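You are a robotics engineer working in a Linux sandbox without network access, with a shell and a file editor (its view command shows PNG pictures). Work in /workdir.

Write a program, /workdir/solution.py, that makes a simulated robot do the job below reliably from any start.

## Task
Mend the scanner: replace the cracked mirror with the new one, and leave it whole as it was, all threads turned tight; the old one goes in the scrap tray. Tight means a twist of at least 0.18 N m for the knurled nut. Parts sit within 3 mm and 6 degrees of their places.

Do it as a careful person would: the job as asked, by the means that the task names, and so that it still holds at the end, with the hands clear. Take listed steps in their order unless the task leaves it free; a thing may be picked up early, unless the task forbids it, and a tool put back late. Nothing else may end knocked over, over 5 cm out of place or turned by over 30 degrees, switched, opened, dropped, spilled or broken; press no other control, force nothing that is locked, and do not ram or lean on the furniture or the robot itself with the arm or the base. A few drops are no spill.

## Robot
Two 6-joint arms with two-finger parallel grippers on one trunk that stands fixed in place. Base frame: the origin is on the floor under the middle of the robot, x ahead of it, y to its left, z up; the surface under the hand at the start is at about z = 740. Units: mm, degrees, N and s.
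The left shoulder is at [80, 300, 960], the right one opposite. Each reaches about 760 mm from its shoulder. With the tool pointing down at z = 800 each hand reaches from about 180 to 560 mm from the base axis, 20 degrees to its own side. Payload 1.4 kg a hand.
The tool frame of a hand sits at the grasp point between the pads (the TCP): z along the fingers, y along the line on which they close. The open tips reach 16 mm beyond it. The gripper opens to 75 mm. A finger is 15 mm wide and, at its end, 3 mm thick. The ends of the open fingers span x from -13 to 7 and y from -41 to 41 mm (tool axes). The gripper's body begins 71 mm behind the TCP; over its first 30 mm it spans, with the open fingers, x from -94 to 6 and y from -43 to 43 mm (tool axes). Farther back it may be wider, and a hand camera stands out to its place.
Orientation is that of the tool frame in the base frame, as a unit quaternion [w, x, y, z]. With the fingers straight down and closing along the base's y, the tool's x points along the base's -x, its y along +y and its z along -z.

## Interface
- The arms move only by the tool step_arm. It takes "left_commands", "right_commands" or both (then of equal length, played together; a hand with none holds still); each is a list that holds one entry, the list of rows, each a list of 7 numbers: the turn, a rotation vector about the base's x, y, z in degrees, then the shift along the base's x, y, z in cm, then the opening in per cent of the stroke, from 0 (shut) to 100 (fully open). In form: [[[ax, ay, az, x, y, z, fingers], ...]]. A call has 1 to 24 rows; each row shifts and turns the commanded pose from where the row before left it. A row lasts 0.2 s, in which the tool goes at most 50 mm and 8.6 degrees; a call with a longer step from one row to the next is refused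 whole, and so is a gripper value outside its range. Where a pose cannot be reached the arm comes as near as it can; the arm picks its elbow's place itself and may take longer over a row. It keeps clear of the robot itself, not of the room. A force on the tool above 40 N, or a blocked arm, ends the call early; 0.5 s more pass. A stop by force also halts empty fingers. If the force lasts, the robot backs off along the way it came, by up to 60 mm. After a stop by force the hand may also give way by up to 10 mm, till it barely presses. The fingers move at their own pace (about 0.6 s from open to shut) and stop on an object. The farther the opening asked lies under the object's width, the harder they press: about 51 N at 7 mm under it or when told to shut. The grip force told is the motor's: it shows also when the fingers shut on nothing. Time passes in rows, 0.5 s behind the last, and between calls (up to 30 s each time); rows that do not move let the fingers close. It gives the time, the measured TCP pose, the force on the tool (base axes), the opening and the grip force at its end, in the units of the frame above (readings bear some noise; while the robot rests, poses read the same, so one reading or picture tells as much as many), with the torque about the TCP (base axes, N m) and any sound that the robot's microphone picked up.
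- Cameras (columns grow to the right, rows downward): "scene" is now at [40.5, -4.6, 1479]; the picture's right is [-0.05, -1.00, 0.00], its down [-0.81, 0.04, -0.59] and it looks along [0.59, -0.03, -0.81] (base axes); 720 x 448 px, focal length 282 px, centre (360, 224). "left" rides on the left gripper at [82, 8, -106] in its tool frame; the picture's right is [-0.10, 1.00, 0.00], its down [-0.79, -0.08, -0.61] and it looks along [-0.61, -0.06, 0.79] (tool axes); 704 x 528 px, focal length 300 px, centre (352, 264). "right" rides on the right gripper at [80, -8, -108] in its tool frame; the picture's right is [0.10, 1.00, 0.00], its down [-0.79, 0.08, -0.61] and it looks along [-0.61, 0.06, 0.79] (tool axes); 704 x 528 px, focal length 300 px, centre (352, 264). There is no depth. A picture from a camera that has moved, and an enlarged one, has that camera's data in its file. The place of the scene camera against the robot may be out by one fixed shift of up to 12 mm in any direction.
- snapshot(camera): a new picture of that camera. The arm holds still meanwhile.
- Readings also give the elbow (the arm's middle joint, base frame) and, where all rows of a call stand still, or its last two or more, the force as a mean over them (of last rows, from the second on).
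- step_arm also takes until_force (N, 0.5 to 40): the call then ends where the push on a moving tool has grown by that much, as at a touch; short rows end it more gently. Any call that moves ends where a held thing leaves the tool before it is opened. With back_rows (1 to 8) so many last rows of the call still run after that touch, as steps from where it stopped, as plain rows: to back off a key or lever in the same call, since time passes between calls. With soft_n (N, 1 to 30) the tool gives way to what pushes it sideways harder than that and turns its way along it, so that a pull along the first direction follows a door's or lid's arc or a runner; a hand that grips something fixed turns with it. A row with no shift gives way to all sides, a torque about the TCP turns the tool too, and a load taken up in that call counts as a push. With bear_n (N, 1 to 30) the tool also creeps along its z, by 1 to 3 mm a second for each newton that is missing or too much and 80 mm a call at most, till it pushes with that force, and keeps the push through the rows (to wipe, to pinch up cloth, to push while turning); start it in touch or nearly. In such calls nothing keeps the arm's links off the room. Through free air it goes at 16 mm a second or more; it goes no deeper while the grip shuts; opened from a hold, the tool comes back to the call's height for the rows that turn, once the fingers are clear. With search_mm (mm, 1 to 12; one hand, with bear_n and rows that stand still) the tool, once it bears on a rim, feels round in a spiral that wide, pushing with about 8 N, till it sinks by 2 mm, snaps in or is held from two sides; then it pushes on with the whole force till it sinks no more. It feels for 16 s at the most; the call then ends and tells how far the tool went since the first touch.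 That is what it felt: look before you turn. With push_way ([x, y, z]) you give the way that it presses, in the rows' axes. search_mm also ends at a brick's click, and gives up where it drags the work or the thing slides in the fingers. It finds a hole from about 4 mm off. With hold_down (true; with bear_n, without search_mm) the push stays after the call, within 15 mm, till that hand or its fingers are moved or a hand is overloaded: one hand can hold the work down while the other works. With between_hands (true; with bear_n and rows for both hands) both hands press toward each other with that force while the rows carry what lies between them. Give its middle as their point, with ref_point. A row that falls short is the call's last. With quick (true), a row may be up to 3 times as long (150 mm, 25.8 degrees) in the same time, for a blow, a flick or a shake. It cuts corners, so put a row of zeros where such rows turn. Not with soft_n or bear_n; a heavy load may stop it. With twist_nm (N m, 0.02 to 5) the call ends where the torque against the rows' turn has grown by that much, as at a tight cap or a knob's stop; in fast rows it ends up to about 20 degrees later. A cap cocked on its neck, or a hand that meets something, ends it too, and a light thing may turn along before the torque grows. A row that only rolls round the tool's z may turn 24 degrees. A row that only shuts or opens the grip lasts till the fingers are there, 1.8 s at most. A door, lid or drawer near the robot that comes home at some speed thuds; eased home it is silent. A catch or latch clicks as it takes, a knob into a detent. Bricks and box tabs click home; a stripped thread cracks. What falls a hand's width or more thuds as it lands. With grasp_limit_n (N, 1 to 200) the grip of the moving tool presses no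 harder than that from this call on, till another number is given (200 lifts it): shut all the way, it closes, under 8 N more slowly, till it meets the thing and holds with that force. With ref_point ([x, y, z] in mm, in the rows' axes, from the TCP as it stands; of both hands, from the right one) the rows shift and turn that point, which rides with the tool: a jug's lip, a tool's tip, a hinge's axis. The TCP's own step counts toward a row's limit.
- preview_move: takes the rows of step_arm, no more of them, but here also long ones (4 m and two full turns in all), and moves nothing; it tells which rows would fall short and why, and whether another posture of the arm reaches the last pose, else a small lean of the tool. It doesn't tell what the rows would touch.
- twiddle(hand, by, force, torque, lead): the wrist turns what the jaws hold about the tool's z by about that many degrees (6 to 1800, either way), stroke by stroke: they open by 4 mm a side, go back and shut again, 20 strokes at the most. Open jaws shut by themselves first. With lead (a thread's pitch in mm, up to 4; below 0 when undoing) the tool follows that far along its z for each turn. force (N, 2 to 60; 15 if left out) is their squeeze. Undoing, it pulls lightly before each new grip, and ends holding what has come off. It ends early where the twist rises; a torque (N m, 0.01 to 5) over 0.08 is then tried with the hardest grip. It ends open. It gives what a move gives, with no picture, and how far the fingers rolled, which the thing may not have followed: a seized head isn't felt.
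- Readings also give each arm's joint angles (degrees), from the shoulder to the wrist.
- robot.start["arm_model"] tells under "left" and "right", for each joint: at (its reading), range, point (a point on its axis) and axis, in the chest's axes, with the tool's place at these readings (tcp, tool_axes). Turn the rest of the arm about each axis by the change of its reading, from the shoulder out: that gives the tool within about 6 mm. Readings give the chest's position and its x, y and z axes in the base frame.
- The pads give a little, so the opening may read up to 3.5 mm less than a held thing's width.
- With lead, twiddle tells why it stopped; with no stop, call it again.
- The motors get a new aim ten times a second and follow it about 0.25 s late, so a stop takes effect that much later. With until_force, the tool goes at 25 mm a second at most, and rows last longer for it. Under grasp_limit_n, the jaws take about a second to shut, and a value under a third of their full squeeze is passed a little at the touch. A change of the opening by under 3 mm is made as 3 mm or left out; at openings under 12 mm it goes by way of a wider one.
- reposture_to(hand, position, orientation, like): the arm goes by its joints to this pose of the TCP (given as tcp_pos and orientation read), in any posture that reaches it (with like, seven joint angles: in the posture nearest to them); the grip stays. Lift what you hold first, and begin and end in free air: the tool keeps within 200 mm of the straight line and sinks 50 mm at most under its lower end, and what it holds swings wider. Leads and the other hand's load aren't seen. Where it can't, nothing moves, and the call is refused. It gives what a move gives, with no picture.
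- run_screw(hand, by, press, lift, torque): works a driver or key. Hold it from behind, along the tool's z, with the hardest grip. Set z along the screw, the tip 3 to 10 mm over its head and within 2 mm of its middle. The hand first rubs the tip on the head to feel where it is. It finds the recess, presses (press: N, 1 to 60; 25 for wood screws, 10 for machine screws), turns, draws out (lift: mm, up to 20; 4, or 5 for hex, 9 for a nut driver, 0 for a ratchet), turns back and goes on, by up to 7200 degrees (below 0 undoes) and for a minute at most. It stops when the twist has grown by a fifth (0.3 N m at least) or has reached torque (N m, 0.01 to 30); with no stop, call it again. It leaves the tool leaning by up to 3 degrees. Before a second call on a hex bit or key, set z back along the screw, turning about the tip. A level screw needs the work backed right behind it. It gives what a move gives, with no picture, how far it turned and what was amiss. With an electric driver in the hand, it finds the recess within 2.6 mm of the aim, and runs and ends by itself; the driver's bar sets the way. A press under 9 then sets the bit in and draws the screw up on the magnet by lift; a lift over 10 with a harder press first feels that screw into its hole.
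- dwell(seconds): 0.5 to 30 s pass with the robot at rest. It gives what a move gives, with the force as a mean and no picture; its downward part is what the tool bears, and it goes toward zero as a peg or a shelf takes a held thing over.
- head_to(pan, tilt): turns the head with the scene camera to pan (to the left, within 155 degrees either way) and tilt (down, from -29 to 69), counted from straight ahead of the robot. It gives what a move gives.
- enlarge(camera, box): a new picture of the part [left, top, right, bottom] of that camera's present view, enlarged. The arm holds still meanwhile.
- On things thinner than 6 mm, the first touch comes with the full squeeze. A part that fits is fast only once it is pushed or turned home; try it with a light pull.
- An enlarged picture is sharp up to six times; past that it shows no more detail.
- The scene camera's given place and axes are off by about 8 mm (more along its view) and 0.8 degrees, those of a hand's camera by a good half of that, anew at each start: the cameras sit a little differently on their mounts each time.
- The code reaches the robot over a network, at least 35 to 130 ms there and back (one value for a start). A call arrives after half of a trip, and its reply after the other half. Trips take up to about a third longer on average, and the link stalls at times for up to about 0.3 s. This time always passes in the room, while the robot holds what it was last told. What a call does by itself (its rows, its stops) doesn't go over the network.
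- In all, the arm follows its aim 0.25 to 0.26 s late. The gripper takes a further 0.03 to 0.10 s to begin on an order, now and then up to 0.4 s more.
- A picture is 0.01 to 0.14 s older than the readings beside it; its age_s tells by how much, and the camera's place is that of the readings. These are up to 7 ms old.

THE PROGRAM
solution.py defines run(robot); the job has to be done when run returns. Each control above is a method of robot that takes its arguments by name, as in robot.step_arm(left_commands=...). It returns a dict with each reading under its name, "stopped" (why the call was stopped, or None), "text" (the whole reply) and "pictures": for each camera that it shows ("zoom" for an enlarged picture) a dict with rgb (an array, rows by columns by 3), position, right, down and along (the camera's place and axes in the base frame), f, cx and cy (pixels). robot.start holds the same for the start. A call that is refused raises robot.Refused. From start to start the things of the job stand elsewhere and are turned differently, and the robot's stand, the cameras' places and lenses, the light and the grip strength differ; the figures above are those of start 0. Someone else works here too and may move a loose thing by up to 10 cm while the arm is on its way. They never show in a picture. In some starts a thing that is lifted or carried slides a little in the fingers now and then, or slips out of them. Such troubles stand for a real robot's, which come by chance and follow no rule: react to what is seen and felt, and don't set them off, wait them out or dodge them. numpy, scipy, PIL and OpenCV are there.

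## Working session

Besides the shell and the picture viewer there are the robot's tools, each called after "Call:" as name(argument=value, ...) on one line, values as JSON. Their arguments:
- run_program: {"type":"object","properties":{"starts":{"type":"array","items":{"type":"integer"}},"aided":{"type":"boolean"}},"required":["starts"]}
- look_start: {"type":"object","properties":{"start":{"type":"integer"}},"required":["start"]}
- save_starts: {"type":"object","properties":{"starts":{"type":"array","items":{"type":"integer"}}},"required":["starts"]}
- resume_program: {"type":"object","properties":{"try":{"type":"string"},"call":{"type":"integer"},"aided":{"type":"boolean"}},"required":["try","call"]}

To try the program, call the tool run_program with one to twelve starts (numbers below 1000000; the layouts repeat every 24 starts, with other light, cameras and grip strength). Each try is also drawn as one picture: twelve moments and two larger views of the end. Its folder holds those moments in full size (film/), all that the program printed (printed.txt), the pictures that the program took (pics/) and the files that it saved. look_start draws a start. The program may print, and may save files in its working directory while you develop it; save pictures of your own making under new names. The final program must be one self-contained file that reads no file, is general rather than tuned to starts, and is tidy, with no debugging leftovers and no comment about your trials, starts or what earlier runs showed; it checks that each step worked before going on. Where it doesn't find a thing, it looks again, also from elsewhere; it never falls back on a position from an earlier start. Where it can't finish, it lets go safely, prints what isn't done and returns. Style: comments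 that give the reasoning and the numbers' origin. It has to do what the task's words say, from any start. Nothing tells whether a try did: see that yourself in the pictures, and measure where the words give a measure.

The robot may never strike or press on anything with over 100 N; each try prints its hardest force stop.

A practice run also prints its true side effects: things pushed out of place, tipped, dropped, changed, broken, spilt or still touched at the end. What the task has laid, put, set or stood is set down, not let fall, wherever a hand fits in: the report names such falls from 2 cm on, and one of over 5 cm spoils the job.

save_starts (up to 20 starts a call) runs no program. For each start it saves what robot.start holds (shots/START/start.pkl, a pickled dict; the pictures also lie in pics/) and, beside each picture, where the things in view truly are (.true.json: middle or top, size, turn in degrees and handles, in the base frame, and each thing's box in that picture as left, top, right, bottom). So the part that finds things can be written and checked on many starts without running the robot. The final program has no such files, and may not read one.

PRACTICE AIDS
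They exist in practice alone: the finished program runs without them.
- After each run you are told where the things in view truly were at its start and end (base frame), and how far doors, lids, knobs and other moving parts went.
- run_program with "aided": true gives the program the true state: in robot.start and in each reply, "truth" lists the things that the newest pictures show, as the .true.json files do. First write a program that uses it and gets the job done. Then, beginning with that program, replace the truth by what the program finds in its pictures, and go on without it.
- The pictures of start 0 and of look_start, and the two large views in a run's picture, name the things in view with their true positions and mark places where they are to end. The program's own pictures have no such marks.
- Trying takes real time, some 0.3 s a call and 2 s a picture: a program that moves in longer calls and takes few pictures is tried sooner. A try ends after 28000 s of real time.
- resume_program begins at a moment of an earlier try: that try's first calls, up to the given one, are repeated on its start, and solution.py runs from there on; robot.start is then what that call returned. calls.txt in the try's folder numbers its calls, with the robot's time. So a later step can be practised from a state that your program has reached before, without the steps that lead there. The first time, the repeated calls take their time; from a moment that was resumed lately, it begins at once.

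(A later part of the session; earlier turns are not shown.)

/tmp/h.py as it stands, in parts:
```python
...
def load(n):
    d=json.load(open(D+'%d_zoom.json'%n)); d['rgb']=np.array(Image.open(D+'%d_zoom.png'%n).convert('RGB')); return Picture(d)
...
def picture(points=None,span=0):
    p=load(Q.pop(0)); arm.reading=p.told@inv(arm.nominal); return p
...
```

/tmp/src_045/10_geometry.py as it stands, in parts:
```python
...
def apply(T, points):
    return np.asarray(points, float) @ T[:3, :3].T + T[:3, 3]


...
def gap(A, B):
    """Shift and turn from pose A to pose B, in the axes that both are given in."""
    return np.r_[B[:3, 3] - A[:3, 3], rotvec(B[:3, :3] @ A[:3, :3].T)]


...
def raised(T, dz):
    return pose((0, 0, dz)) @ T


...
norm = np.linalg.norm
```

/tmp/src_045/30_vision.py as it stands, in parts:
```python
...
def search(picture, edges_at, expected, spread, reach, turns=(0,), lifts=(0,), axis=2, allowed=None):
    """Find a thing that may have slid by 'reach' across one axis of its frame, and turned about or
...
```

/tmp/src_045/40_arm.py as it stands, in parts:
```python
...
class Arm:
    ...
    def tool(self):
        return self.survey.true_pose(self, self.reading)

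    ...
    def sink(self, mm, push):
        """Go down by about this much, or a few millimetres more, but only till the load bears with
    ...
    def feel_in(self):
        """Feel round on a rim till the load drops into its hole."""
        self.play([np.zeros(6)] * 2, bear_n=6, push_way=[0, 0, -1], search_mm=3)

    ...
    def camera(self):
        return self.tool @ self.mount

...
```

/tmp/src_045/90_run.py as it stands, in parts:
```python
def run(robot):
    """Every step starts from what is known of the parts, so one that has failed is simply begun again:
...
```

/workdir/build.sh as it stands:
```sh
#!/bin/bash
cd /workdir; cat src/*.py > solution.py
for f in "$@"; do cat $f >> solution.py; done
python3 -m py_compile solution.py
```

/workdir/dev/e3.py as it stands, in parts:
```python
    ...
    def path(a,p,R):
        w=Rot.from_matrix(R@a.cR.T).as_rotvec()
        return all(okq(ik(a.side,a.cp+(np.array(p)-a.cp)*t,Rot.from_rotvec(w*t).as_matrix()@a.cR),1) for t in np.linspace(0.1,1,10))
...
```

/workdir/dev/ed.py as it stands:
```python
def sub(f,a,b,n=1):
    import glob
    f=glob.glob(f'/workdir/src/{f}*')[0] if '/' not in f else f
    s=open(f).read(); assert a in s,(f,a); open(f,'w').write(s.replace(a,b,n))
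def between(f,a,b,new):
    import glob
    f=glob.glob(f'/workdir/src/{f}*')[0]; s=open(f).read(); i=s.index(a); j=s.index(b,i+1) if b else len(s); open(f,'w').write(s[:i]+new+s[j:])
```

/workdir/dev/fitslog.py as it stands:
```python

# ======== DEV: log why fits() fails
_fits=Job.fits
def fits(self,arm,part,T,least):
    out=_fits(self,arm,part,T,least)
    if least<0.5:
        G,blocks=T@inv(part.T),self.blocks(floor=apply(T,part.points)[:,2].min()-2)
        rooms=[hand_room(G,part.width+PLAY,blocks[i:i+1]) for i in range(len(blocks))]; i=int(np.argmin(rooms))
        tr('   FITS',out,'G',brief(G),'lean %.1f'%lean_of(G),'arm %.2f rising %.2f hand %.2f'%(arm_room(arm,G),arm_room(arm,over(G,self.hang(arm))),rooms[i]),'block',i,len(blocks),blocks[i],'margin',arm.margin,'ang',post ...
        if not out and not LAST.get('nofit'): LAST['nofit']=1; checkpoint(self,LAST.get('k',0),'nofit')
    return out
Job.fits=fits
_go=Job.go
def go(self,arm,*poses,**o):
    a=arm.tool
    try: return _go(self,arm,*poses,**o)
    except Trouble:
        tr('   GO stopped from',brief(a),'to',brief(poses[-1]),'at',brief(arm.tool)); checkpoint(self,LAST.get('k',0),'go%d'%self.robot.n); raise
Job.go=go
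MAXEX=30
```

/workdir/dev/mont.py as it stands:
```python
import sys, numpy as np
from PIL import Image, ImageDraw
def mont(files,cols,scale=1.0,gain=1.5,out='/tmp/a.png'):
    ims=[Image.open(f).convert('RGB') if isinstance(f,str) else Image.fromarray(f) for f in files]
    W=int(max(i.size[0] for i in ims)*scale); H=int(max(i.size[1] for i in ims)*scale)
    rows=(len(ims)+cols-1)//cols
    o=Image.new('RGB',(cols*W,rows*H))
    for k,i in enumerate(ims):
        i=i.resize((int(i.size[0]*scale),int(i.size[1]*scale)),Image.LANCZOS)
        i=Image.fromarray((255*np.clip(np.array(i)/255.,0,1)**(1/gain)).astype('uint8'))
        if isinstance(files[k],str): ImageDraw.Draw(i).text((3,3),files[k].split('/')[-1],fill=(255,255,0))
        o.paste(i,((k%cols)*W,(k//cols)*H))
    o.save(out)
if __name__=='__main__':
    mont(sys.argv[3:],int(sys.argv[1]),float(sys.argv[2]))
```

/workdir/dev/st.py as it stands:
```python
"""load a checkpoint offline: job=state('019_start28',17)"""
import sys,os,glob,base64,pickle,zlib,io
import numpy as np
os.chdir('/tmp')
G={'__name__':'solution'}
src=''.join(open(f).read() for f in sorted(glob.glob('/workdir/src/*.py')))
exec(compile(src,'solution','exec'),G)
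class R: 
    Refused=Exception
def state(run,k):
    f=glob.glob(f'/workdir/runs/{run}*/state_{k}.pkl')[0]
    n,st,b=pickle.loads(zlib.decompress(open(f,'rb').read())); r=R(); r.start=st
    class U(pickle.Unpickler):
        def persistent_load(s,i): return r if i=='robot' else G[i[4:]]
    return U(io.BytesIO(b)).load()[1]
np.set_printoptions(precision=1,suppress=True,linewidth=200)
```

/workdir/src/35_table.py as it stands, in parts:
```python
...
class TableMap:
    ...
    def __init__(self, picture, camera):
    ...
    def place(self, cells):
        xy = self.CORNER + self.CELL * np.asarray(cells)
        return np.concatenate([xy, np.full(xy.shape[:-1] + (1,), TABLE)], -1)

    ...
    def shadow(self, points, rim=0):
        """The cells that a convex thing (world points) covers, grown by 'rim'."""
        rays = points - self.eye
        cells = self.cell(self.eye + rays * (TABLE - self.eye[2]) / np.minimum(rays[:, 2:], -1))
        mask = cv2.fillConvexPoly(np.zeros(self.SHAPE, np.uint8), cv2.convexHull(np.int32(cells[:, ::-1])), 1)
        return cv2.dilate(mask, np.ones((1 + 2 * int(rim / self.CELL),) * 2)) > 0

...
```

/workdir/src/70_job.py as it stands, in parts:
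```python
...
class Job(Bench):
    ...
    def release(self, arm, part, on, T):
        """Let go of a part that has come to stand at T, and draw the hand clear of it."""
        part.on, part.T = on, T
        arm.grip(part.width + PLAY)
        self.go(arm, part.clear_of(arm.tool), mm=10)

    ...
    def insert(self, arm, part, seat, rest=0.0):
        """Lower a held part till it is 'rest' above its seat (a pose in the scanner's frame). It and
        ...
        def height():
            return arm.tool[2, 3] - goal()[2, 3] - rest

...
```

Call:
run_program(starts=[150,151,152,153,154,155,138,139,140,141,142,143])

```text
start 150: the program ran to its end; ended at 1371 s after 750 calls; force stops 0; side effects: none; picture: runs/047_start150/film.png
truly, at the start (base frame, mm): scanner body middle [463.0, -395.0, 800.0], turned -168.0 degrees; mirror middle [430.0, -524.0, 764.0], turned 160.0 degrees; light shield middle [463.0, -395.0, 795.0], turned -168.0 degrees; scanner window middle [463.0, -395.0, 812.0], turned -168.0 degrees; laser head middle [463.0, -395.0, 854.0], turned -168.0 degrees; knurled nut middle [514.0, -385.0, 854.0], turned -168.0 degrees; knurled nut middle [413.0, -406.0, 854.0], turned -168.0 degrees; scan scrap top [429.0, -161.0, 744.0], turned -65.0 degrees; scrap tray middle [429.0, -161.0, 755.0], turned -65.0 degrees
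truly, at the end (base frame, mm): scanner body middle [464.0, -396.0, 800.0], turned -169.0 degrees; mirror middle [463.0, -396.0, 810.0], turned -169.0 degrees; light shield middle [462.0, -396.0, 795.0], turned -169.0 degrees; scanner window middle [463.0, -395.0, 812.0], turned -169.0 degrees; laser head middle [463.0, -396.0, 854.0], turned -169.0 degrees; knurled nut middle [515.0, -386.0, 854.0], turned -22.0 degrees; knurled nut middle [413.0, -406.0, 854.0], turned -132.0 degrees; cracked mirror middle [429.0, -163.0, 768.0], turned 116.0 degrees; scan scrap top [429.0, -161.0, 744.0], turned -65.0 degrees
A nut is tight: the twist read 0.37 N m.
A nut is tight: the twist read 0.39 N m.
The scanner is mended.
calls 750 t 1370.7

start 151: the program ran to its end; ended at 1690 s after 889 calls; force stops 0; side effects: none; picture: runs/047_start151/film.png
truly, at the start (base frame, mm): scanner body middle [488.0, -70.0, 800.0], turned -22.0 degrees; mirror middle [474.0, -222.0, 764.0], turned -27.0 degrees; light shield middle [488.0, -70.0, 795.0], turned -22.0 degrees; scanner window middle [488.0, -70.0, 812.0], turned -22.0 degrees; laser head middle [488.0, -70.0, 854.0], turned -22.0 degrees; knurled nut middle [440.0, -50.0, 854.0], turned -22.0 degrees; knurled nut middle [536.0, -89.0, 854.0], turned -22.0 degrees; cracked mirror middle [488.0, -70.0, 810.0], turned -22.0 degrees; scan scrap top [538.0, 96.0, 744.0], turned -81.0 degrees; scrap tray middle [538.0, 96.0, 755.0], turned -81.0 degrees
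truly, at the end (base frame, mm): scanner body middle [488.0, -70.0, 800.0], turned -23.0 degrees; mirror middle [488.0, -70.0, 810.0], turned -24.0 degrees; light shield middle [488.0, -70.0, 795.0], turned -22.0 degrees; scanner window middle [487.0, -70.0, 812.0], turned -24.0 degrees; laser head middle [489.0, -70.0, 854.0], turned -23.0 degrees; knurled nut middle [440.0, -50.0, 854.0], turned 26.0 degrees; knurled nut middle [536.0, -90.0, 854.0], turned 76.0 degrees; cracked mirror middle [545.0, 100.0, 768.0], turned 0.0 degrees; scan scrap top [539.0, 96.0, 744.0], turned -81.0 degrees
A nut is tight: the twist read 0.42 N m.
While trying to put a nut on and turn it tight: the nut has been moved.
A nut is tight: the twist read 0.42 N m.
The scanner is mended.
calls 889 t 1689.7

start 152: the program ran to its end; ended at 1580 s after 933 calls; force stops 0; side effects: none; picture: runs/047_start152/film.png
truly, at the start (base frame, mm): scanner body middle [467.0, -108.0, 800.0], turned -25.0 degrees; mirror middle [439.0, -379.0, 764.0], turned -60.0 degrees; light shield middle [467.0, -108.0, 795.0], turned -25.0 degrees; scanner window middle [467.0, -108.0, 812.0], turned -25.0 degrees; laser head middle [467.0, -108.0, 854.0], turned -25.0 degrees; knurled nut middle [420.0, -86.0, 854.0], turned -25.0 degrees; knurled nut middle [514.0, -130.0, 854.0], turned -25.0 degrees; cracked mirror middle [467.0, -108.0, 810.0], turned -25.0 degrees; scan scrap top [427.0, 132.0, 744.0], turned -120.0 degrees; scrap tray middle [427.0, 132.0, 755.0], turned -120.0 degrees
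truly, at the end (base frame, mm): scanner body middle [467.0, -110.0, 800.0], turned -28.0 degrees; mirror middle [467.0, -110.0, 810.0], turned -28.0 degrees; light shield middle [467.0, -111.0, 795.0], turned -27.0 degrees; scanner window middle [467.0, -111.0, 812.0], turned -28.0 degrees; laser head middle [467.0, -110.0, 854.0], turned -28.0 degrees; knurled nut middle [421.0, -86.0, 854.0], turned 17.0 degrees; knurled nut middle [513.0, -134.0, 854.0], turned -29.0 degrees; cracked mirror middle [431.0, 137.0, 768.0], turned -20.0 degrees; scan scrap top [427.0, 132.0, 744.0], turned -120.0 degrees
While trying to fit the laser head: the laser head doesn't sit right.
A nut is tight: the twist read 0.39 N m.
A nut is tight: the twist read 0.36 N m.
The scanner is mended.
calls 933 t 1580.3

start 153: the program ran to its end; ended at 1441 s after 803 calls; force stops 0; side effects: none; picture: runs/047_start153/film.png
truly, at the start (base frame, mm): scanner body middle [382.0, -205.0, 800.0], turned -58.0 degrees; mirror middle [575.0, -216.0, 764.0], turned 86.0 degrees; light shield middle [382.0, -205.0, 795.0], turned -58.0 degrees; scanner window middle [382.0, -205.0, 812.0], turned -58.0 degrees; laser head middle [382.0, -205.0, 854.0], turned -58.0 degrees; knurled nut middle [355.0, -161.0, 854.0], turned -58.0 degrees; knurled nut middle [410.0, -249.0, 854.0], turned -58.0 degrees; cracked mirror middle [382.0, -205.0, 810.0], turned -58.0 degrees; scan scrap top [478.0, -16.0, 744.0], turned -112.0 degrees; scrap tray middle [478.0, -16.0, 755.0], turned -112.0 degrees
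truly, at the end (base frame, mm): scanner body middle [382.0, -205.0, 800.0], turned -59.0 degrees; light shield middle [382.0, -205.0, 795.0], turned -58.0 degrees; scanner window middle [381.0, -205.0, 812.0], turned -58.0 degrees; laser head middle [383.0, -205.0, 854.0], turned -59.0 degrees; knurled nut middle [355.0, -161.0, 854.0], turned -25.0 degrees; knurled nut middle [409.0, -250.0, 854.0], turned -19.0 degrees; cracked mirror middle [479.0, -13.0, 768.0], turned 70.0 degrees; scan scrap top [478.0, -15.0, 744.0], turned -112.0 degrees
While trying to take a nut off: the place for the nut is taken.
While trying to take a nut off: the place for the nut is taken.
While trying to take a nut off: the place for the nut is taken.
A nut is tight: the twist read 0.37 N m.
A nut is tight: the twist read 0.37 N m.
The scanner is mended.
calls 803 t 1441.0

start 154: the program ran to its end; ended at 1566 s after 889 calls; force stops 0; side effects: none; picture: runs/047_start154/film.png
truly, at the start (base frame, mm): scanner body middle [377.0, -111.0, 800.0], turned -137.0 degrees; mirror middle [583.0, -148.0, 764.0], turned -54.0 degrees; light shield middle [377.0, -111.0, 795.0], turned -137.0 degrees; scanner window middle [377.0, -111.0, 812.0], turned -137.0 degrees; laser head middle [377.0, -111.0, 854.0], turned -137.0 degrees; knurled nut middle [415.0, -75.0, 854.0], turned -137.0 degrees; knurled nut middle [339.0, -146.0, 854.0], turned -137.0 degrees; cracked mirror middle [377.0, -111.0, 810.0], turned -137.0 degrees; scan scrap top [458.0, 92.0, 744.0], turned 104.0 degrees; scrap tray middle [458.0, 92.0, 755.0], turned 104.0 degrees
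truly, at the end (base frame, mm): scanner body middle [377.0, -109.0, 800.0], turned -138.0 degrees; mirror middle [377.0, -109.0, 810.0], turned -137.0 degrees; light shield middle [376.0, -109.0, 795.0], turned -138.0 degrees; scanner window middle [377.0, -110.0, 812.0], turned -139.0 degrees; laser head middle [377.0, -109.0, 854.0], turned -138.0 degrees; knurled nut middle [416.0, -74.0, 854.0], turned -96.0 degrees; knurled nut middle [339.0, -144.0, 854.0], turned -99.0 degrees; cracked mirror middle [455.0, 90.0, 768.0], turned 165.0 degrees; scan scrap top [458.0, 91.0, 744.0], turned 104.0 degrees
A nut is tight: the twist read 0.39 N m.
A nut is tight: the twist read 0.38 N m.
The scanner is mended.
calls 889 t 1566.0

start 155: the program ran to its end; ended at 1428 s after 805 calls; force stops 0; side effects: none; picture: runs/047_start155/film.png
truly, at the start (base frame, mm): scanner body middle [506.0, -284.0, 800.0], turned -119.0 degrees; mirror middle [342.0, -141.0, 764.0], turned -120.0 degrees; light shield middle [506.0, -284.0, 795.0], turned -119.0 degrees; scanner window middle [506.0, -284.0, 812.0], turned -119.0 degrees; laser head middle [506.0, -284.0, 854.0], turned -119.0 degrees; knurled nut middle [531.0, -239.0, 854.0], turned -119.0 degrees; knurled nut middle [480.0, -329.0, 854.0], turned -119.0 degrees; cracked mirror middle [506.0, -284.0, 810.0], turned -119.0 degrees; scan scrap top [516.0, 6.0, 744.0], turned 2.0 degrees; scrap tray middle [516.0, 6.0, 755.0], turned 2.0 degrees
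truly, at the end (base frame, mm): scanner body middle [505.0, -283.0, 800.0], turned -120.0 degrees; mirror middle [505.0, -283.0, 810.0], turned -120.0 degrees; light shield middle [505.0, -283.0, 795.0], turned -120.0 degrees; scanner window middle [505.0, -284.0, 812.0], turned -121.0 degrees; laser head middle [505.0, -283.0, 854.0], turned -120.0 degrees; knurled nut middle [531.0, -238.0, 854.0], turned -83.0 degrees; knurled nut middle [479.0, -328.0, 854.0], turned -87.0 degrees; cracked mirror middle [517.0, 10.0, 768.0], turned 3.0 degrees; scan scrap top [516.0, 6.0, 744.0], turned 2.0 degrees
A nut is tight: the twist read 0.42 N m.
A nut is tight: the twist read 0.36 N m.
The scanner is mended.
calls 805 t 1428.4

start 138: the program ran to its end; ended at 1426 s after 832 calls; force stops 0; side effects: none; picture: runs/047_start138/film.png
truly, at the start (base frame, mm): scanner body middle [372.0, -414.0, 800.0], turned -117.0 degrees; mirror middle [576.0, -180.0, 764.0], turned 173.0 degrees; light shield middle [372.0, -414.0, 795.0], turned -117.0 degrees; scanner window middle [372.0, -414.0, 812.0], turned -117.0 degrees; laser head middle [372.0, -414.0, 854.0], turned -117.0 degrees; knurled nut middle [396.0, -367.0, 854.0], turned -117.0 degrees; knurled nut middle [349.0, -460.0, 854.0], turned -117.0 degrees; cracked mirror middle [372.0, -414.0, 810.0], turned -117.0 degrees; scan scrap top [478.0, -12.0, 744.0], turned -87.0 degrees; scrap tray middle [478.0, -12.0, 755.0], turned -87.0 degrees
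truly, at the end (base frame, mm): scanner body middle [372.0, -413.0, 800.0], turned -117.0 degrees; mirror middle [372.0, -413.0, 810.0], turned -117.0 degrees; light shield middle [371.0, -413.0, 795.0], turned -126.0 degrees; scanner window middle [371.0, -413.0, 812.0], turned -119.0 degrees; laser head middle [372.0, -413.0, 854.0], turned -117.0 degrees; knurled nut middle [395.0, -367.0, 854.0], turned -78.0 degrees; knurled nut middle [349.0, -460.0, 854.0], turned -75.0 degrees; cracked mirror middle [480.0, -10.0, 768.0], turned -106.0 degrees; scan scrap top [478.0, -12.0, 744.0], turned -87.0 degrees
A nut is tight: the twist read 0.37 N m.
A nut is tight: the twist read 0.40 N m.
The scanner is mended.
calls 832 t 1425.8

start 139: the program ran to its end; ended at 1349 s after 735 calls; force stops 0; side effects: none; picture: runs/047_start139/film.png
truly, at the start (base frame, mm): scanner body middle [472.0, -259.0, 800.0], turned -115.0 degrees; mirror middle [486.0, -135.0, 764.0], turned -116.0 degrees; light shield middle [472.0, -259.0, 795.0], turned -115.0 degrees; scanner window middle [472.0, -259.0, 812.0], turned -115.0 degrees; laser head middle [472.0, -259.0, 854.0], turned -115.0 degrees; knurled nut middle [494.0, -212.0, 854.0], turned -115.0 degrees; knurled nut middle [451.0, -306.0, 854.0], turned -115.0 degrees; cracked mirror middle [472.0, -259.0, 810.0], turned -115.0 degrees; scan scrap top [309.0, 15.0, 744.0], turned -19.0 degrees; scrap tray middle [309.0, 15.0, 755.0], turned -19.0 degrees
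truly, at the end (base frame, mm): scanner body middle [472.0, -258.0, 800.0], turned -114.0 degrees; mirror middle [472.0, -258.0, 810.0], turned -114.0 degrees; light shield middle [472.0, -257.0, 795.0], turned -114.0 degrees; scanner window middle [471.0, -258.0, 812.0], turned -115.0 degrees; laser head middle [472.0, -258.0, 854.0], turned -114.0 degrees; knurled nut middle [494.0, -211.0, 854.0], turned -84.0 degrees; knurled nut middle [451.0, -306.0, 854.0], turned -81.0 degrees; cracked mirror middle [310.0, 14.0, 768.0], turned 161.0 degrees; scan scrap top [309.0, 15.0, 744.0], turned -19.0 degrees
A nut is tight: the twist read 0.36 N m.
A nut is tight: the twist read 0.36 N m.
The scanner is mended.
calls 735 t 1349.5

start 140: the program ran to its end; ended at 1517 s after 853 calls; force stops 0; side effects: none; picture: runs/047_start140/film.png
truly, at the start (base frame, mm): scanner body middle [504.0, -324.0, 800.0], turned -135.0 degrees; mirror middle [689.0, -470.0, 764.0], turned 83.0 degrees; light shield middle [504.0, -324.0, 795.0], turned -135.0 degrees; scanner window middle [504.0, -324.0, 812.0], turned -135.0 degrees; laser head middle [504.0, -324.0, 854.0], turned -135.0 degrees; knurled nut middle [540.0, -287.0, 854.0], turned -135.0 degrees; knurled nut middle [467.0, -361.0, 854.0], turned -135.0 degrees; cracked mirror middle [504.0, -324.0, 810.0], turned -135.0 degrees; scan scrap top [527.0, -99.0, 744.0], turned -91.0 degrees; scrap tray middle [527.0, -99.0, 755.0], turned -91.0 degrees
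truly, at the end (base frame, mm): scanner body middle [504.0, -323.0, 800.0], turned -134.0 degrees; mirror middle [504.0, -323.0, 810.0], turned -132.0 degrees; light shield middle [504.0, -323.0, 795.0], turned -135.0 degrees; scanner window middle [504.0, -324.0, 812.0], turned -134.0 degrees; laser head middle [504.0, -323.0, 854.0], turned -134.0 degrees; knurled nut middle [540.0, -286.0, 854.0], turned 14.0 degrees; knurled nut middle [467.0, -361.0, 854.0], turned -93.0 degrees; cracked mirror middle [530.0, -98.0, 768.0], turned -140.0 degrees; scan scrap top [527.0, -99.0, 744.0], turned -91.0 degrees
While trying to fit the new mirror: the fingers have missed the new mirror.
While trying to fit the light shield: the light shield has been moved.
A nut is tight: the twist read 0.37 N m.
A nut is tight: the twist read 0.37 N m.
The scanner is mended.
calls 853 t 1516.6

start 141: the program ran to its end; ended at 1789 s after 891 calls; force stops 0; side effects: none; picture: runs/047_start141/film.png
truly, at the start (base frame, mm): scanner body middle [527.0, -145.0, 800.0], turned -118.0 degrees; mirror middle [382.0, -282.0, 764.0], turned 35.0 degrees; light shield middle [527.0, -145.0, 795.0], turned -118.0 degrees; scanner window middle [527.0, -145.0, 812.0], turned -118.0 degrees; laser head middle [527.0, -145.0, 854.0], turned -118.0 degrees; knurled nut middle [552.0, -99.0, 854.0], turned -118.0 degrees; knurled nut middle [503.0, -190.0, 854.0], turned -118.0 degrees; cracked mirror middle [527.0, -145.0, 810.0], turned -118.0 degrees; scan scrap top [402.0, 37.0, 744.0], turned -120.0 degrees; scrap tray middle [402.0, 37.0, 755.0], turned -120.0 degrees
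truly, at the end (base frame, mm): scanner body middle [527.0, -143.0, 800.0], turned -120.0 degrees; mirror middle [527.0, -143.0, 810.0], turned -120.0 degrees; light shield middle [526.0, -143.0, 795.0], turned -121.0 degrees; scanner window middle [526.0, -143.0, 812.0], turned -121.0 degrees; laser head middle [527.0, -143.0, 854.0], turned -120.0 degrees; knurled nut middle [553.0, -98.0, 854.0], turned -33.0 degrees; knurled nut middle [501.0, -188.0, 854.0], turned -95.0 degrees; cracked mirror middle [403.0, 37.0, 768.0], turned -150.0 degrees; scan scrap top [402.0, 38.0, 744.0], turned -120.0 degrees
While trying to put a nut on and turn it tight: the nut has been moved.
A nut is tight: the twist read 0.38 N m.
A nut is tight: the twist read 0.38 N m.
The scanner is mended.
calls 891 t 1788.6

start 142: the program ran to its end; ended at 1422 s after 774 calls; force stops 0; side effects: none; picture: runs/047_start142/film.png
truly, at the start (base frame, mm): scanner body middle [462.0, -192.0, 800.0], turned -50.0 degrees; mirror middle [352.0, -350.0, 764.0], turned 3.0 degrees; light shield middle [462.0, -192.0, 795.0], turned -50.0 degrees; scanner window middle [462.0, -192.0, 812.0], turned -50.0 degrees; laser head middle [462.0, -192.0, 854.0], turned -50.0 degrees; knurled nut middle [429.0, -152.0, 854.0], turned -50.0 degrees; knurled nut middle [496.0, -232.0, 854.0], turned -50.0 degrees; cracked mirror middle [462.0, -192.0, 810.0], turned -50.0 degrees; scan scrap top [499.0, -19.0, 744.0], turned 77.0 degrees; scrap tray middle [499.0, -19.0, 755.0], turned 77.0 degrees
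truly, at the end (base frame, mm): scanner body middle [462.0, -193.0, 800.0], turned -50.0 degrees; mirror middle [462.0, -193.0, 810.0], turned -50.0 degrees; light shield middle [462.0, -194.0, 795.0], turned -50.0 degrees; scanner window middle [462.0, -194.0, 812.0], turned -49.0 degrees; laser head middle [462.0, -193.0, 854.0], turned -51.0 degrees; knurled nut middle [429.0, -153.0, 854.0], turned -15.0 degrees; knurled nut middle [496.0, -233.0, 854.0], turned -9.0 degrees; cracked mirror middle [500.0, -17.0, 768.0], turned 79.0 degrees; scan scrap top [499.0, -19.0, 744.0], turned 77.0 degrees
A nut is tight: the twist read 0.38 N m.
While trying to put a nut on and turn it tight: the scanner isn't seen.
A nut is tight: the twist read 0.43 N m.
The scanner is mended.
calls 774 t 1421.6

start 143: the program ran to its end; ended at 1647 s after 869 calls; force stops 0; side effects: none; picture: runs/047_start143/film.png
truly, at the start (base frame, mm): scanner body middle [524.0, -147.0, 800.0], turned -54.0 degrees; mirror middle [403.0, -167.0, 764.0], turned -113.0 degrees; light shield middle [524.0, -147.0, 795.0], turned -54.0 degrees; scanner window middle [524.0, -147.0, 812.0], turned -54.0 degrees; laser head middle [523.0, -147.0, 854.0], turned -54.0 degrees; knurled nut middle [493.0, -105.0, 854.0], turned -54.0 degrees; knurled nut middle [554.0, -189.0, 854.0], turned -54.0 degrees; cracked mirror middle [524.0, -147.0, 810.0], turned -54.0 degrees; scan scrap top [446.0, 116.0, 744.0], turned -104.0 degrees; scrap tray middle [446.0, 116.0, 755.0], turned -104.0 degrees
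truly, at the end (base frame, mm): scanner body middle [523.0, -148.0, 800.0], turned -56.0 degrees; mirror middle [523.0, -148.0, 810.0], turned -56.0 degrees; light shield middle [522.0, -148.0, 795.0], turned -56.0 degrees; scanner window middle [522.0, -148.0, 812.0], turned -55.0 degrees; laser head middle [523.0, -148.0, 854.0], turned -56.0 degrees; knurled nut middle [494.0, -105.0, 854.0], turned 100.0 degrees; knurled nut middle [552.0, -191.0, 854.0], turned 38.0 degrees; cracked mirror middle [451.0, 123.0, 768.0], turned 77.0 degrees; scan scrap top [446.0, 116.0, 744.0], turned -104.0 degrees
While trying to take a nut off: the right hand was stopped: stopped in row 6 (right hand): the held thing left the tool; the commanded pose is now the measured one.
A nut is tight: the twist read 0.36 N m.
A nut is tight: the twist read 0.36 N m.
The scanner is mended.
calls 869 t 1646.7
```

```bash
cd /workdir; awk '/=== step 10/,/=== step 12/' runs/047_start152/trace.txt | grep -v "fit#\|FITS\|sight_body\|> \(employ\|lift\|release\)" | cut -c1-200 | head -60
```

```text
=== step 10 fit the window call 517 t 888.7
< sight right window False  = True [300.2 28.9 739.1 y-159.6 t0.0][]
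> plan window [457.0 -101.7 786.0 y155.5 t0.0] range(0, 360, 10) call 521 t 896.4
< plan window [457.0 -101.7 786.0 y155.5 t0.0] range(0, 360, 10)  = (right 15 220 [457.0 -101.7 786.0 y155.5 t0.0] True) 
> pick right window 15 220 call 521 t 896.4
 < sight right window  = True [299.3 28.5 740.3 y-159.6 t0.0][]
 < grip 50.5  = None F[ 0.  -0.3  0.2] Tz 0.00 w 55.0
  < sight_held right window  = True F[ 0.4 -0.  -1.9] Tz 0.01 w 55.0 part-in-body [198.3 -52.6 -34.7  -0.7  -0.2  45.2]
> insert right window [0.0 0.0 0.0 y-0.0 t0.0] 0.0 call 535 t 915.0
 < sight_held right window  = True F[-4.1 -2.5 -1.3] Tz 0.05 w 55.0 part-in-body [  1.2  -3.6 102.2   0.3   0.4   0. ]
 < sight_held right window  = True F[-0.2  0.2  1.2] Tz -0.05 w 55.0 part-in-body [-0.4  2.7 32.2  0.2  0.1 -0.4]
 < sink 21.9 5  = True F[0.3 0.5 7.5] Tz 0.03 w 55.0 part-in-body [-0.5 -0.4 -1.7 -0.   0.1 -0.3]
  < grip 68.0  = None F[-0.1  0.5  2.6] Tz -0.02 w 67.9
> check_seat right window call 554 t 940.5
 < sight_seated right window (0.8 0.8 2 1.5 1.5 8) {'lifts': (0, 4)} = [-1.2 -0.2 -1.1 y-1.1 t0.3] 
TRUTH [] []
=== step 11 fit the laser head call 557 t 941.5
< sight right laser head False  = True [330.5 -226.6 738.0 y150.0 t0.0][]
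> plan laser head [456.9 -101.8 838.0 y155.6 t0.0] (0 180) call 561 t 947.7
< plan laser head [456.9 -101.8 838.0 y155.6 t0.0] (0 180)  = (right 15 230 [456.9 -101.8 838.0 y155.6 t0.0] True) 
> pick right laser head 15 230 call 561 t 947.7
 < sight right laser head  = True [330.1 -225.4 738.1 y150.1 t0.0][]
 < grip 26.5  = None F[-1.6 -0.7  0.4] Tz -0.03 w 30.8
  < sight_held right laser head  = True F[ 0.5  0.1 -2.9] Tz -0.02 w 30.8 part-in-body [ 64.8 165.9 -90.5   1.   -0.5  -5.1]
> insert right laser head [0.0 0.0 52.0 y0.0 t0.0] 0.0 call 574 t 964.9
 < sight_held right laser head  = True F[-4.3 -1.9 -2.1] Tz 0.01 w 30.8 part-in-body [-3.4 -1.6 47.8 -0.5  0.3  0.1]
 < sight_held right laser head  = True F[ 2.2  0.8 -0.1] Tz 0.01 w 30.8 part-in-body [ 1.8  2.4 33.8  0.2 -0.4  0.2]
 < sink 25.4 5  = False F[-2.3 -1.1  6.5] Tz 0.03 w 30.8 part-in-body [-0.3 -0.4  4.2 -0.4 -0.2 -0. ]
 < sink 4.2 9  = False F[-3.1 -1.5 10.3] Tz -0.01 w 30.8 part-in-body [-0.4 -0.4  3.7 -0.4 -0.  -0. ]
      ! call 593 t 1005.1  | the right tool went since the first touch: [-0.8, -0.6, -2.6]
 < feel_in  = None F[-3.1 -0.5  7.7] Tz -0.04 w 30.8 part-in-body [ 0.3  1.1  1.7  0.6 -1.1  0.3]
 < sink 1.8 9  = True F[-0.9 -0.5  9.9] Tz -0.02 w 30.8 part-in-body [ 0.7  0.3  1.5  0.6 -1.   0.4]
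  < grip 44.0  = None F[-3.1 -1.5  6.6] Tz -0.01 w 43.7
> check_seat right laser head call 596 t 1009.8
 < sight_seated right laser head (0.8 0.8 2 1.5 1.5 8) {'lifts': (0, 4)} = [-0.5 -0.4 55.3 y0.1 t3.2] 
 < sight_seated right laser head (0.8 0.8 2 1.5 1.5 8) {'lifts': (0, 4)} = [-0.5 -0.3 55.1 y0.2 t3.1] 
!!! TROUBLE the laser head doesn't sit right
> recover call 604 t 1015.4
 < grip 49.7  = None F[-2.9 -1.6 -1.9] Tz 0.00 w 49.5
=== step 11 fit the laser head call 607 t 1019.1
> plan laser head [457.1 -101.8 838.0 y155.5 t0.0] (0 180) call 610 t 1021.1
< plan laser head [457.1 -101.8 838.0 y155.5 t0.0] (0 180)  = (right 15 230 [457.1 -101.8 838.0 y155.5 t0.0] True) 
> pick right laser head 15 230 call 610 t 1021.1
 < grip 26.5  = None F[ 0.5  0.1 -0.3] Tz 0.06 w 30.8
  < sight_held right laser head  = True F[-2.2 -1.4 -1.6] Tz -0.01 w 30.8 part-in-body [-0.3 -1.3 36.   0.8  1.6  0.3]
> insert right laser head [0.0 0.0 52.0 y-0.0 t0.0] 0.0 call 631 t 1044.8
 < sight_held right laser head  = True F[ 2.2  1.3 -0.2] Tz 0.02 w 30.8 part-in-body [-0.7 -0.2 50.3 -0.3  0.  -0.1]
 < sight_held right laser head  = True F[-0.3  0.1  0.5] Tz -0.03 w 30.8 part-in-body [ 0.3  0.5 35.  -0.1 -0.2 -0. ]
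 < sink 26.2 5  = True F[2.2 1.6 6.9] Tz -0.01 w 30.8 part-in-body [ 0.7 -0.  -1.1 -0.1 -0.2 -0.1]
  < grip 44.0  = None F[-0.3  0.4  4.4] Tz -0.02 w 43.7
> check_seat right laser head call 650 t 1065.5
 < sight_seated right laser head (0.8 0.8 2 1.5 1.5 8) {'lifts': (0, 4)} = [-0.3 0.0 52.4 y0.1 t0.6] 
TRUTH [] []
=== step 12 put a nut on and turn it tight call 653 t 1066.6
```

```bash
cd /workdir && grep -B7 "TROUBLE the fingers have missed" runs/047_start140/trace.txt | cut -c1-200; grep -A9 "TROUBLE the fingers have missed" runs/047_start140/trace.txt | cut -c1-200; echo; grep -B9 -A6 "TROUBLE the scanner isn" runs/047_start142/trace.txt | cut -c1-170; echo; grep "TROUBLE\|> set_down" runs/047_start153/trace.txt | head -9 | cut -c1-150
```

```text
> plan new mirror [498.7 -323.8 786.0 y-134.6 t0.0] (0) call 411 t 752.6
< plan new mirror [498.7 -323.8 786.0 y-134.6 t0.0] (0)  = (right 45 260 [375.0 -495.0 740.0 y160.0 t0.0] False) 
> pick right new mirror 45 260 call 411 t 752.6
      fit#99 reach 10 n 154 share 0.82 [0.1 1.3 0.3 0.  0.1 0.1] 0.1s
 < sight right new mirror  = True [685.6 -468.7 740.7 y83.1 t0.0][]
 < grip 24.5  = None F[-3.2  0.6  0.2] Tz 0.02 w 36.3
 > lift right new mirror [679.2 -466.7 761.3 y-16.9 t135.0] call 424 t 771.7
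!!! TROUBLE the fingers have missed the new mirror
!!! TROUBLE the fingers have missed the new mirror
> recover call 424 t 771.7
 < grip 42.3  = None F[-0.6 -0.1 -0.3] Tz 0.00 w 42.2
=== step 8 fit the new mirror call 427 t 778.9
      fit#100 reach 10 n 119 share 0.88 [-1.3 -3.3 -0.1  0.1  0.1  4.4] 0.1s
< sight right new mirror False  = True [688.8 -470.4 740.6 y87.4 t0.0][]
> plan new mirror [498.7 -323.8 786.0 y-134.6 t0.0] (0) call 430 t 782.0
 > rescue new mirror call 430 t 782.0
 < rescue new mirror  = (right 50 240 None False) 
< plan new mirror [498.7 -323.8 786.0 y-134.6 t0.0] (0)  = (right 50 240 None False) 

 > tighten right nut 15 121.6 -78.4 call 727 t 1327.0
  < grip 0  = None F[2.4 1.  1.7] Tz -0.04 w 25.8
      ! call 730 t 1336.5 stopped in row 15 (right hand): the torque grew by the amount asked; the commanded pose is now the measured on | 
  < swing right nut 15 91.6 0 2 {'twist_nm': 0.27} = (False 18.7) F[-4.2 -1.   0.5] Tz -0.05 w 25.2
  < swing right nut 15 121.6 38.6 8  = (True 25.6) F[3.  2.3 0.1] Tz -0.03 w 38.2
      fit#190 reach 8 n 140 share 0.54 [ 1.3 -0.8 -1.4 -0.3 -0.3 -0. ] 0.2s
      fit#191 reach 110 n 189 share 0.92 [ 0.4 -1.   0.3 -0.1  0.2 -0.1] 21.3s
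      fit#192 reach 8 n 135 share 0.54 [-0.8 -0.4  1.8 -1.3 -0.4  0.1] 0.2s
  < sight_body right  = False [ 455.2 -196.9  129.8]
!!! TROUBLE the scanner isn't seen
> recover call 741 t 1346.1
 < grip 44.2  = None F[0.3 0.  0.3] Tz 0.00 w 44.1
=== step 13 put a nut on and turn it tight call 744 t 1372.9
> screw nut call 744 t 1372.9
 > reach_nut nut False call 744 t 1372.9
  > employ right call 744 t 1372.9

> set_down right nut [330.0 -90.0 740.0 y160.0 t0.0] False call 124 t 287.7
!!! TROUBLE the place for the nut is taken
  > set_down right nut [330.0 -15.0 740.1 y136.6 t0.0] call 130 t 295.4
!!! TROUBLE the place for the nut is taken
  > set_down right nut [300.0 45.0 740.1 y145.2 t0.0] call 135 t 301.1
!!! TROUBLE the place for the nut is taken
  > set_down right nut [270.0 -45.0 740.1 y175.6 t0.1] call 140 t 306.0
> set_down right nut [450.0 -330.0 740.0 y100.0 t0.0] False call 239 t 513.0
> set_down right laser head [345.0 -405.0 740.0 y90.0 t0.0] False call 275 t 559.1
```

```bash
cd /workdir && python3 - <<'EOF'
import glob,re,collections,numpy as np
D=collections.defaultdict(list)
for f in glob.glob('runs/04[0467]*/trace.txt'):
    name=None
    for l in open(f):
        m=re.match(r'> insert \w+ (.*?) \[',l)
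        if m: name=m.group(1)
        elif l.startswith('> '): name=None
        m=re.search(r'< sink \S+ (\d) += (\w+) .*part-in-body \[(.*)\]',l)
        if m and name: D[name,m.group(1),m.group(2)].append(float(m.group(3).split()[2])-6*(name=='nut'))
for k,v in sorted(D.items()): print(k,len(v),np.round(np.percentile(v,[0,10,50,90,100]),1), np.round(sorted(v)[-4:],1))
EOF
ls runs/047_start153/pics | grep -v zoom | grep png | head -8; cd runs; python3 ../dev/mont.py 3 0.66 047_start142/fit_0190.jpg 047_start142/fit_0191.jpg 047_start142/fit_0192.jpg $(ls 047_start153/pics/*right.png | sed -n 2,4p)
```

```text
('laser head', '5', 'False') 17 [ 3.2  4.   4.6 20.7 22.2] [20.  20.1 21.7 22.2]
('laser head', '5', 'True') 19 [-1.3 -1.1 -0.7  0.6  1.8] [0.1 0.3 1.7 1.8]
('laser head', '9', 'False') 19 [ 2.2  3.5  4.3 21.3 21.6] [19.6 21.3 21.3 21.6]
('laser head', '9', 'True') 13 [-2.2 -1.8 -1.   1.4  1.9] [1.1 1.2 1.5 1.9]
('light shield', '5', 'True') 31 [-2.2 -1.5 -1.  -0.4  1.4] [-0.4 -0.4 -0.3  1.4]
('new mirror', '5', 'True') 31 [-2.5 -1.9 -1.3 -0.3  0.7] [-0.3 -0.2  0.1  0.7]
('nut', '5', 'False') 3 [5.9 6.  6.6 8.  8.4] [5.9 6.6 8.4]
('nut', '5', 'True') 61 [-3.1 -2.4 -1.6 -0.6  1.1] [-0.4 -0.1  0.4  1.1]
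('nut', '9', 'False') 5 [5.1 5.2 5.8 7.6 7.8] [5.4 5.8 7.3 7.8]
('nut', '9', 'True') 1 [-2.4 -2.4 -2.4 -2.4 -2.4] [-2.4]
('window', '5', 'False') 4 [ 5.4  8.5 15.9 16.1 16.1] [ 5.4 15.8 16.  16.1]
('window', '5', 'True') 28 [-2.6 -2.4 -1.8 -1.3 -0.9] [-1.4 -1.2 -1.2 -0.9]
('window', '9', 'False') 4 [ 2.7  3.4  9.9 15.2 15.3] [ 2.7  4.9 14.9 15.3]
('window', '9', 'True') 3 [-2.8 -2.5 -1.1  0.5  0.9] [-2.8 -1.1  0.9]
000_left.png
000_right.png
000_scene.png
006_scene.png
013_right.png
157_right.png
163_right.png
168_right.png
```

View /tmp/a.png

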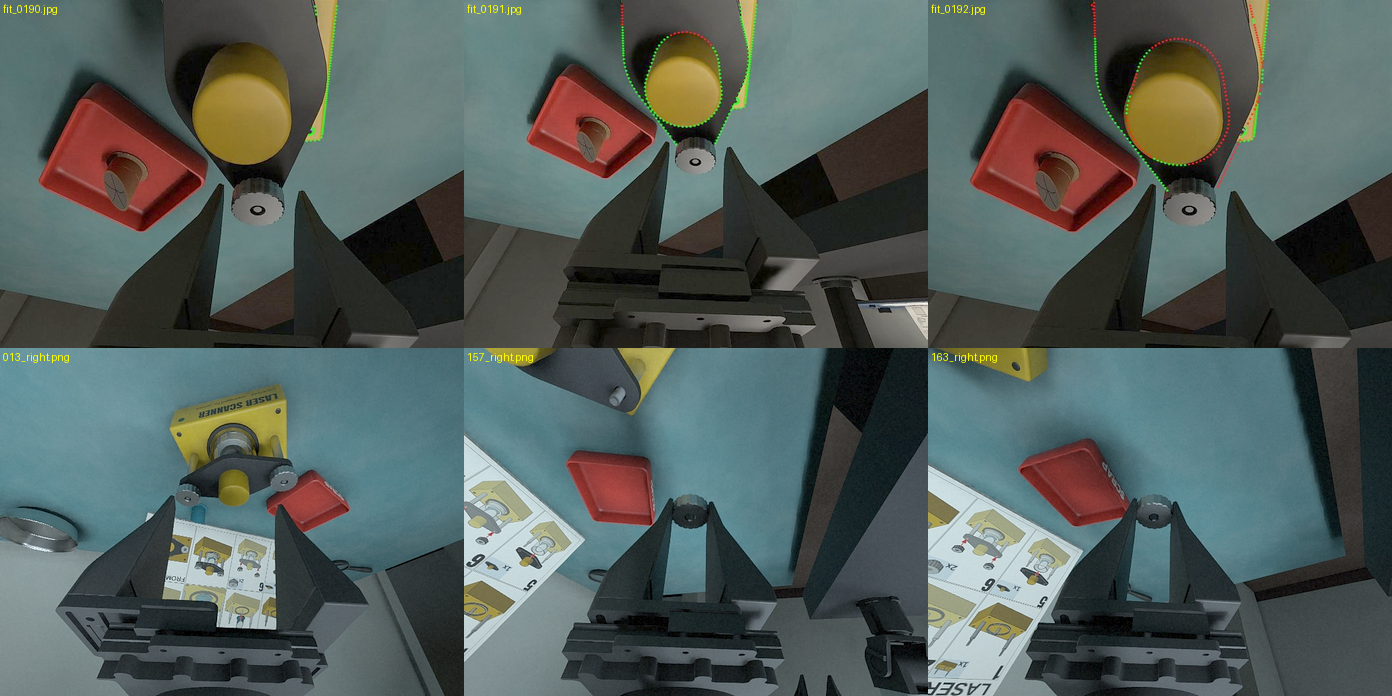

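```bash
cd /workdir && cat > /tmp/e.py <<'EOF'
import sys; sys.path.insert(0,'dev')
from ed import sub
sub('60','''            if min(rough.merit, found.merit) < 0.72:
                return None
''','''            # If the wide picture confirms it where it was, only the laser head's play has spoilt the close one.
            if min(rough.merit, found.merit) < 0.72:
                return rough if rough.merit > 0.8 and norm(gap(expected, rough.T)[:3]) < 3 else None
''')
sub('70','''            for push in (5, 9, 9):
                if arm.sink(height(), push):
                    return self.release(arm, part, "scanner", raised(seat, rest))
                if push > 5:
                    arm.feel_in()
''','''            # The pushing arm yields unseen by a millimetre or more, so a part that is home reads under 0.
            for push, feel, near in ((5, False, 0.8), (9, False, 0.8), (9, True, 0.8), (9, True, 2)):
                if feel:
                    arm.feel_in()
                arm.sink(height(), push)
                if height() < near:
                    return self.release(arm, part, "scanner", raised(seat, rest))
''')
sub('40','''for each newton. Tells if it got that far."""''','''for each newton."""''')
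sub('40','''                return self.tool[2, 3] < floor + 2
''','''                return
''')
sub('35','''    def __init__(self, picture, camera):
        self.eye = camera[:3, 3]
        points = apply(inv(camera), self.place(np.indices(self.SHAPE).transpose(1, 2, 0)))
''','''    def __init__(self, picture, camera, about=None):
        self.eye, places = camera[:3, 3], self.place(np.indices(self.SHAPE).transpose(1, 2, 0))
        points = apply(inv(camera), places)
''')
sub('35','''        warm, cool, light =''','''        if about is not None:   # a sheen pales a patch of it, so one spot is judged by its own surroundings
            teal &= norm(places - about, axis=2) < 80
        warm, cool, light =''')
sub('70','''table = TableMap(arm.picture(), arm.camera)
        hidden''','''table = TableMap(arm.picture(), arm.camera, T[:3, 3])
        hidden''')
EOF
python3 /tmp/e.py; grep -n "sink(" src/*.py
cat > /tmp/cs.py <<'EOF'
import sys,glob,json,re; sys.path.insert(0,'/workdir/dev')
from st import *
from PIL import Image
from multiprocessing import Pool
inv,Picture,TableMap=G['inv'],G['Picture'],G['TableMap']
def one(run):
    job=state(run,13); out=[]
    fs=sorted(glob.glob(f'/workdir/runs/{run}/pics/*_right.png')+glob.glob(f'/workdir/runs/{run}/pics/*_left.png'),key=lambda f:int(f.split('/')[-1].split('_')[0]))
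    for f in fs[3:]:
        arm=job.arms['left' in f[-9:]]
        d=json.load(open(f[:-3]+'json')); d['rgb']=np.array(Image.open(f).convert('RGB')); p=Picture(d)
        arm.reading=p.told@inv(arm.nominal); c=G['apply'](arm.tool,G['PINCH']); c[2]=740
        r=[]
        for about in (None,c):
            t=TableMap(p,arm.camera,about); m=t.shadow(G['cylinder'](25,0,0)+c)&t.seen
            r.append((m&~t.bare).sum())
        if max(r)>5: out.append('%s:%d/%d'%(f.split('/')[-1][:4],*r))
    return run[-3:]+' n=%d '%len(fs[3:])+' '.join(out)
with Pool(6) as P: print('\n'.join(P.map(one,sorted(r[14:] for r in glob.glob('/workdir/runs/047_start*')))))
EOF
python3 /tmp/cs.py
```

```text
src/40_arm.py:214:    def sink(self, mm, push):
src/70_job.py:182:        arm.sink(10, 4)
src/70_job.py:221:            self.busy.sink(self.place(self.load(self.busy))[2, 3] - TABLE, 4)
src/70_job.py:254:                arm.sink(height(), push)
138 n=6 
139 n=5 
140 n=6 
141 n=5 
142 n=6 796_:246/246
143 n=6 
150 n=5 306_:7/7
151 n=6 
152 n=6 
153 n=9 157_:246/0 163_:238/0 168_:247/0
154 n=7 305_:57/57 403_:193/193
155 n=6 
```

```bash
cd /workdir && ./build.sh dev/trace.py dev/fitslog.py
```

```text
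(no output)
```

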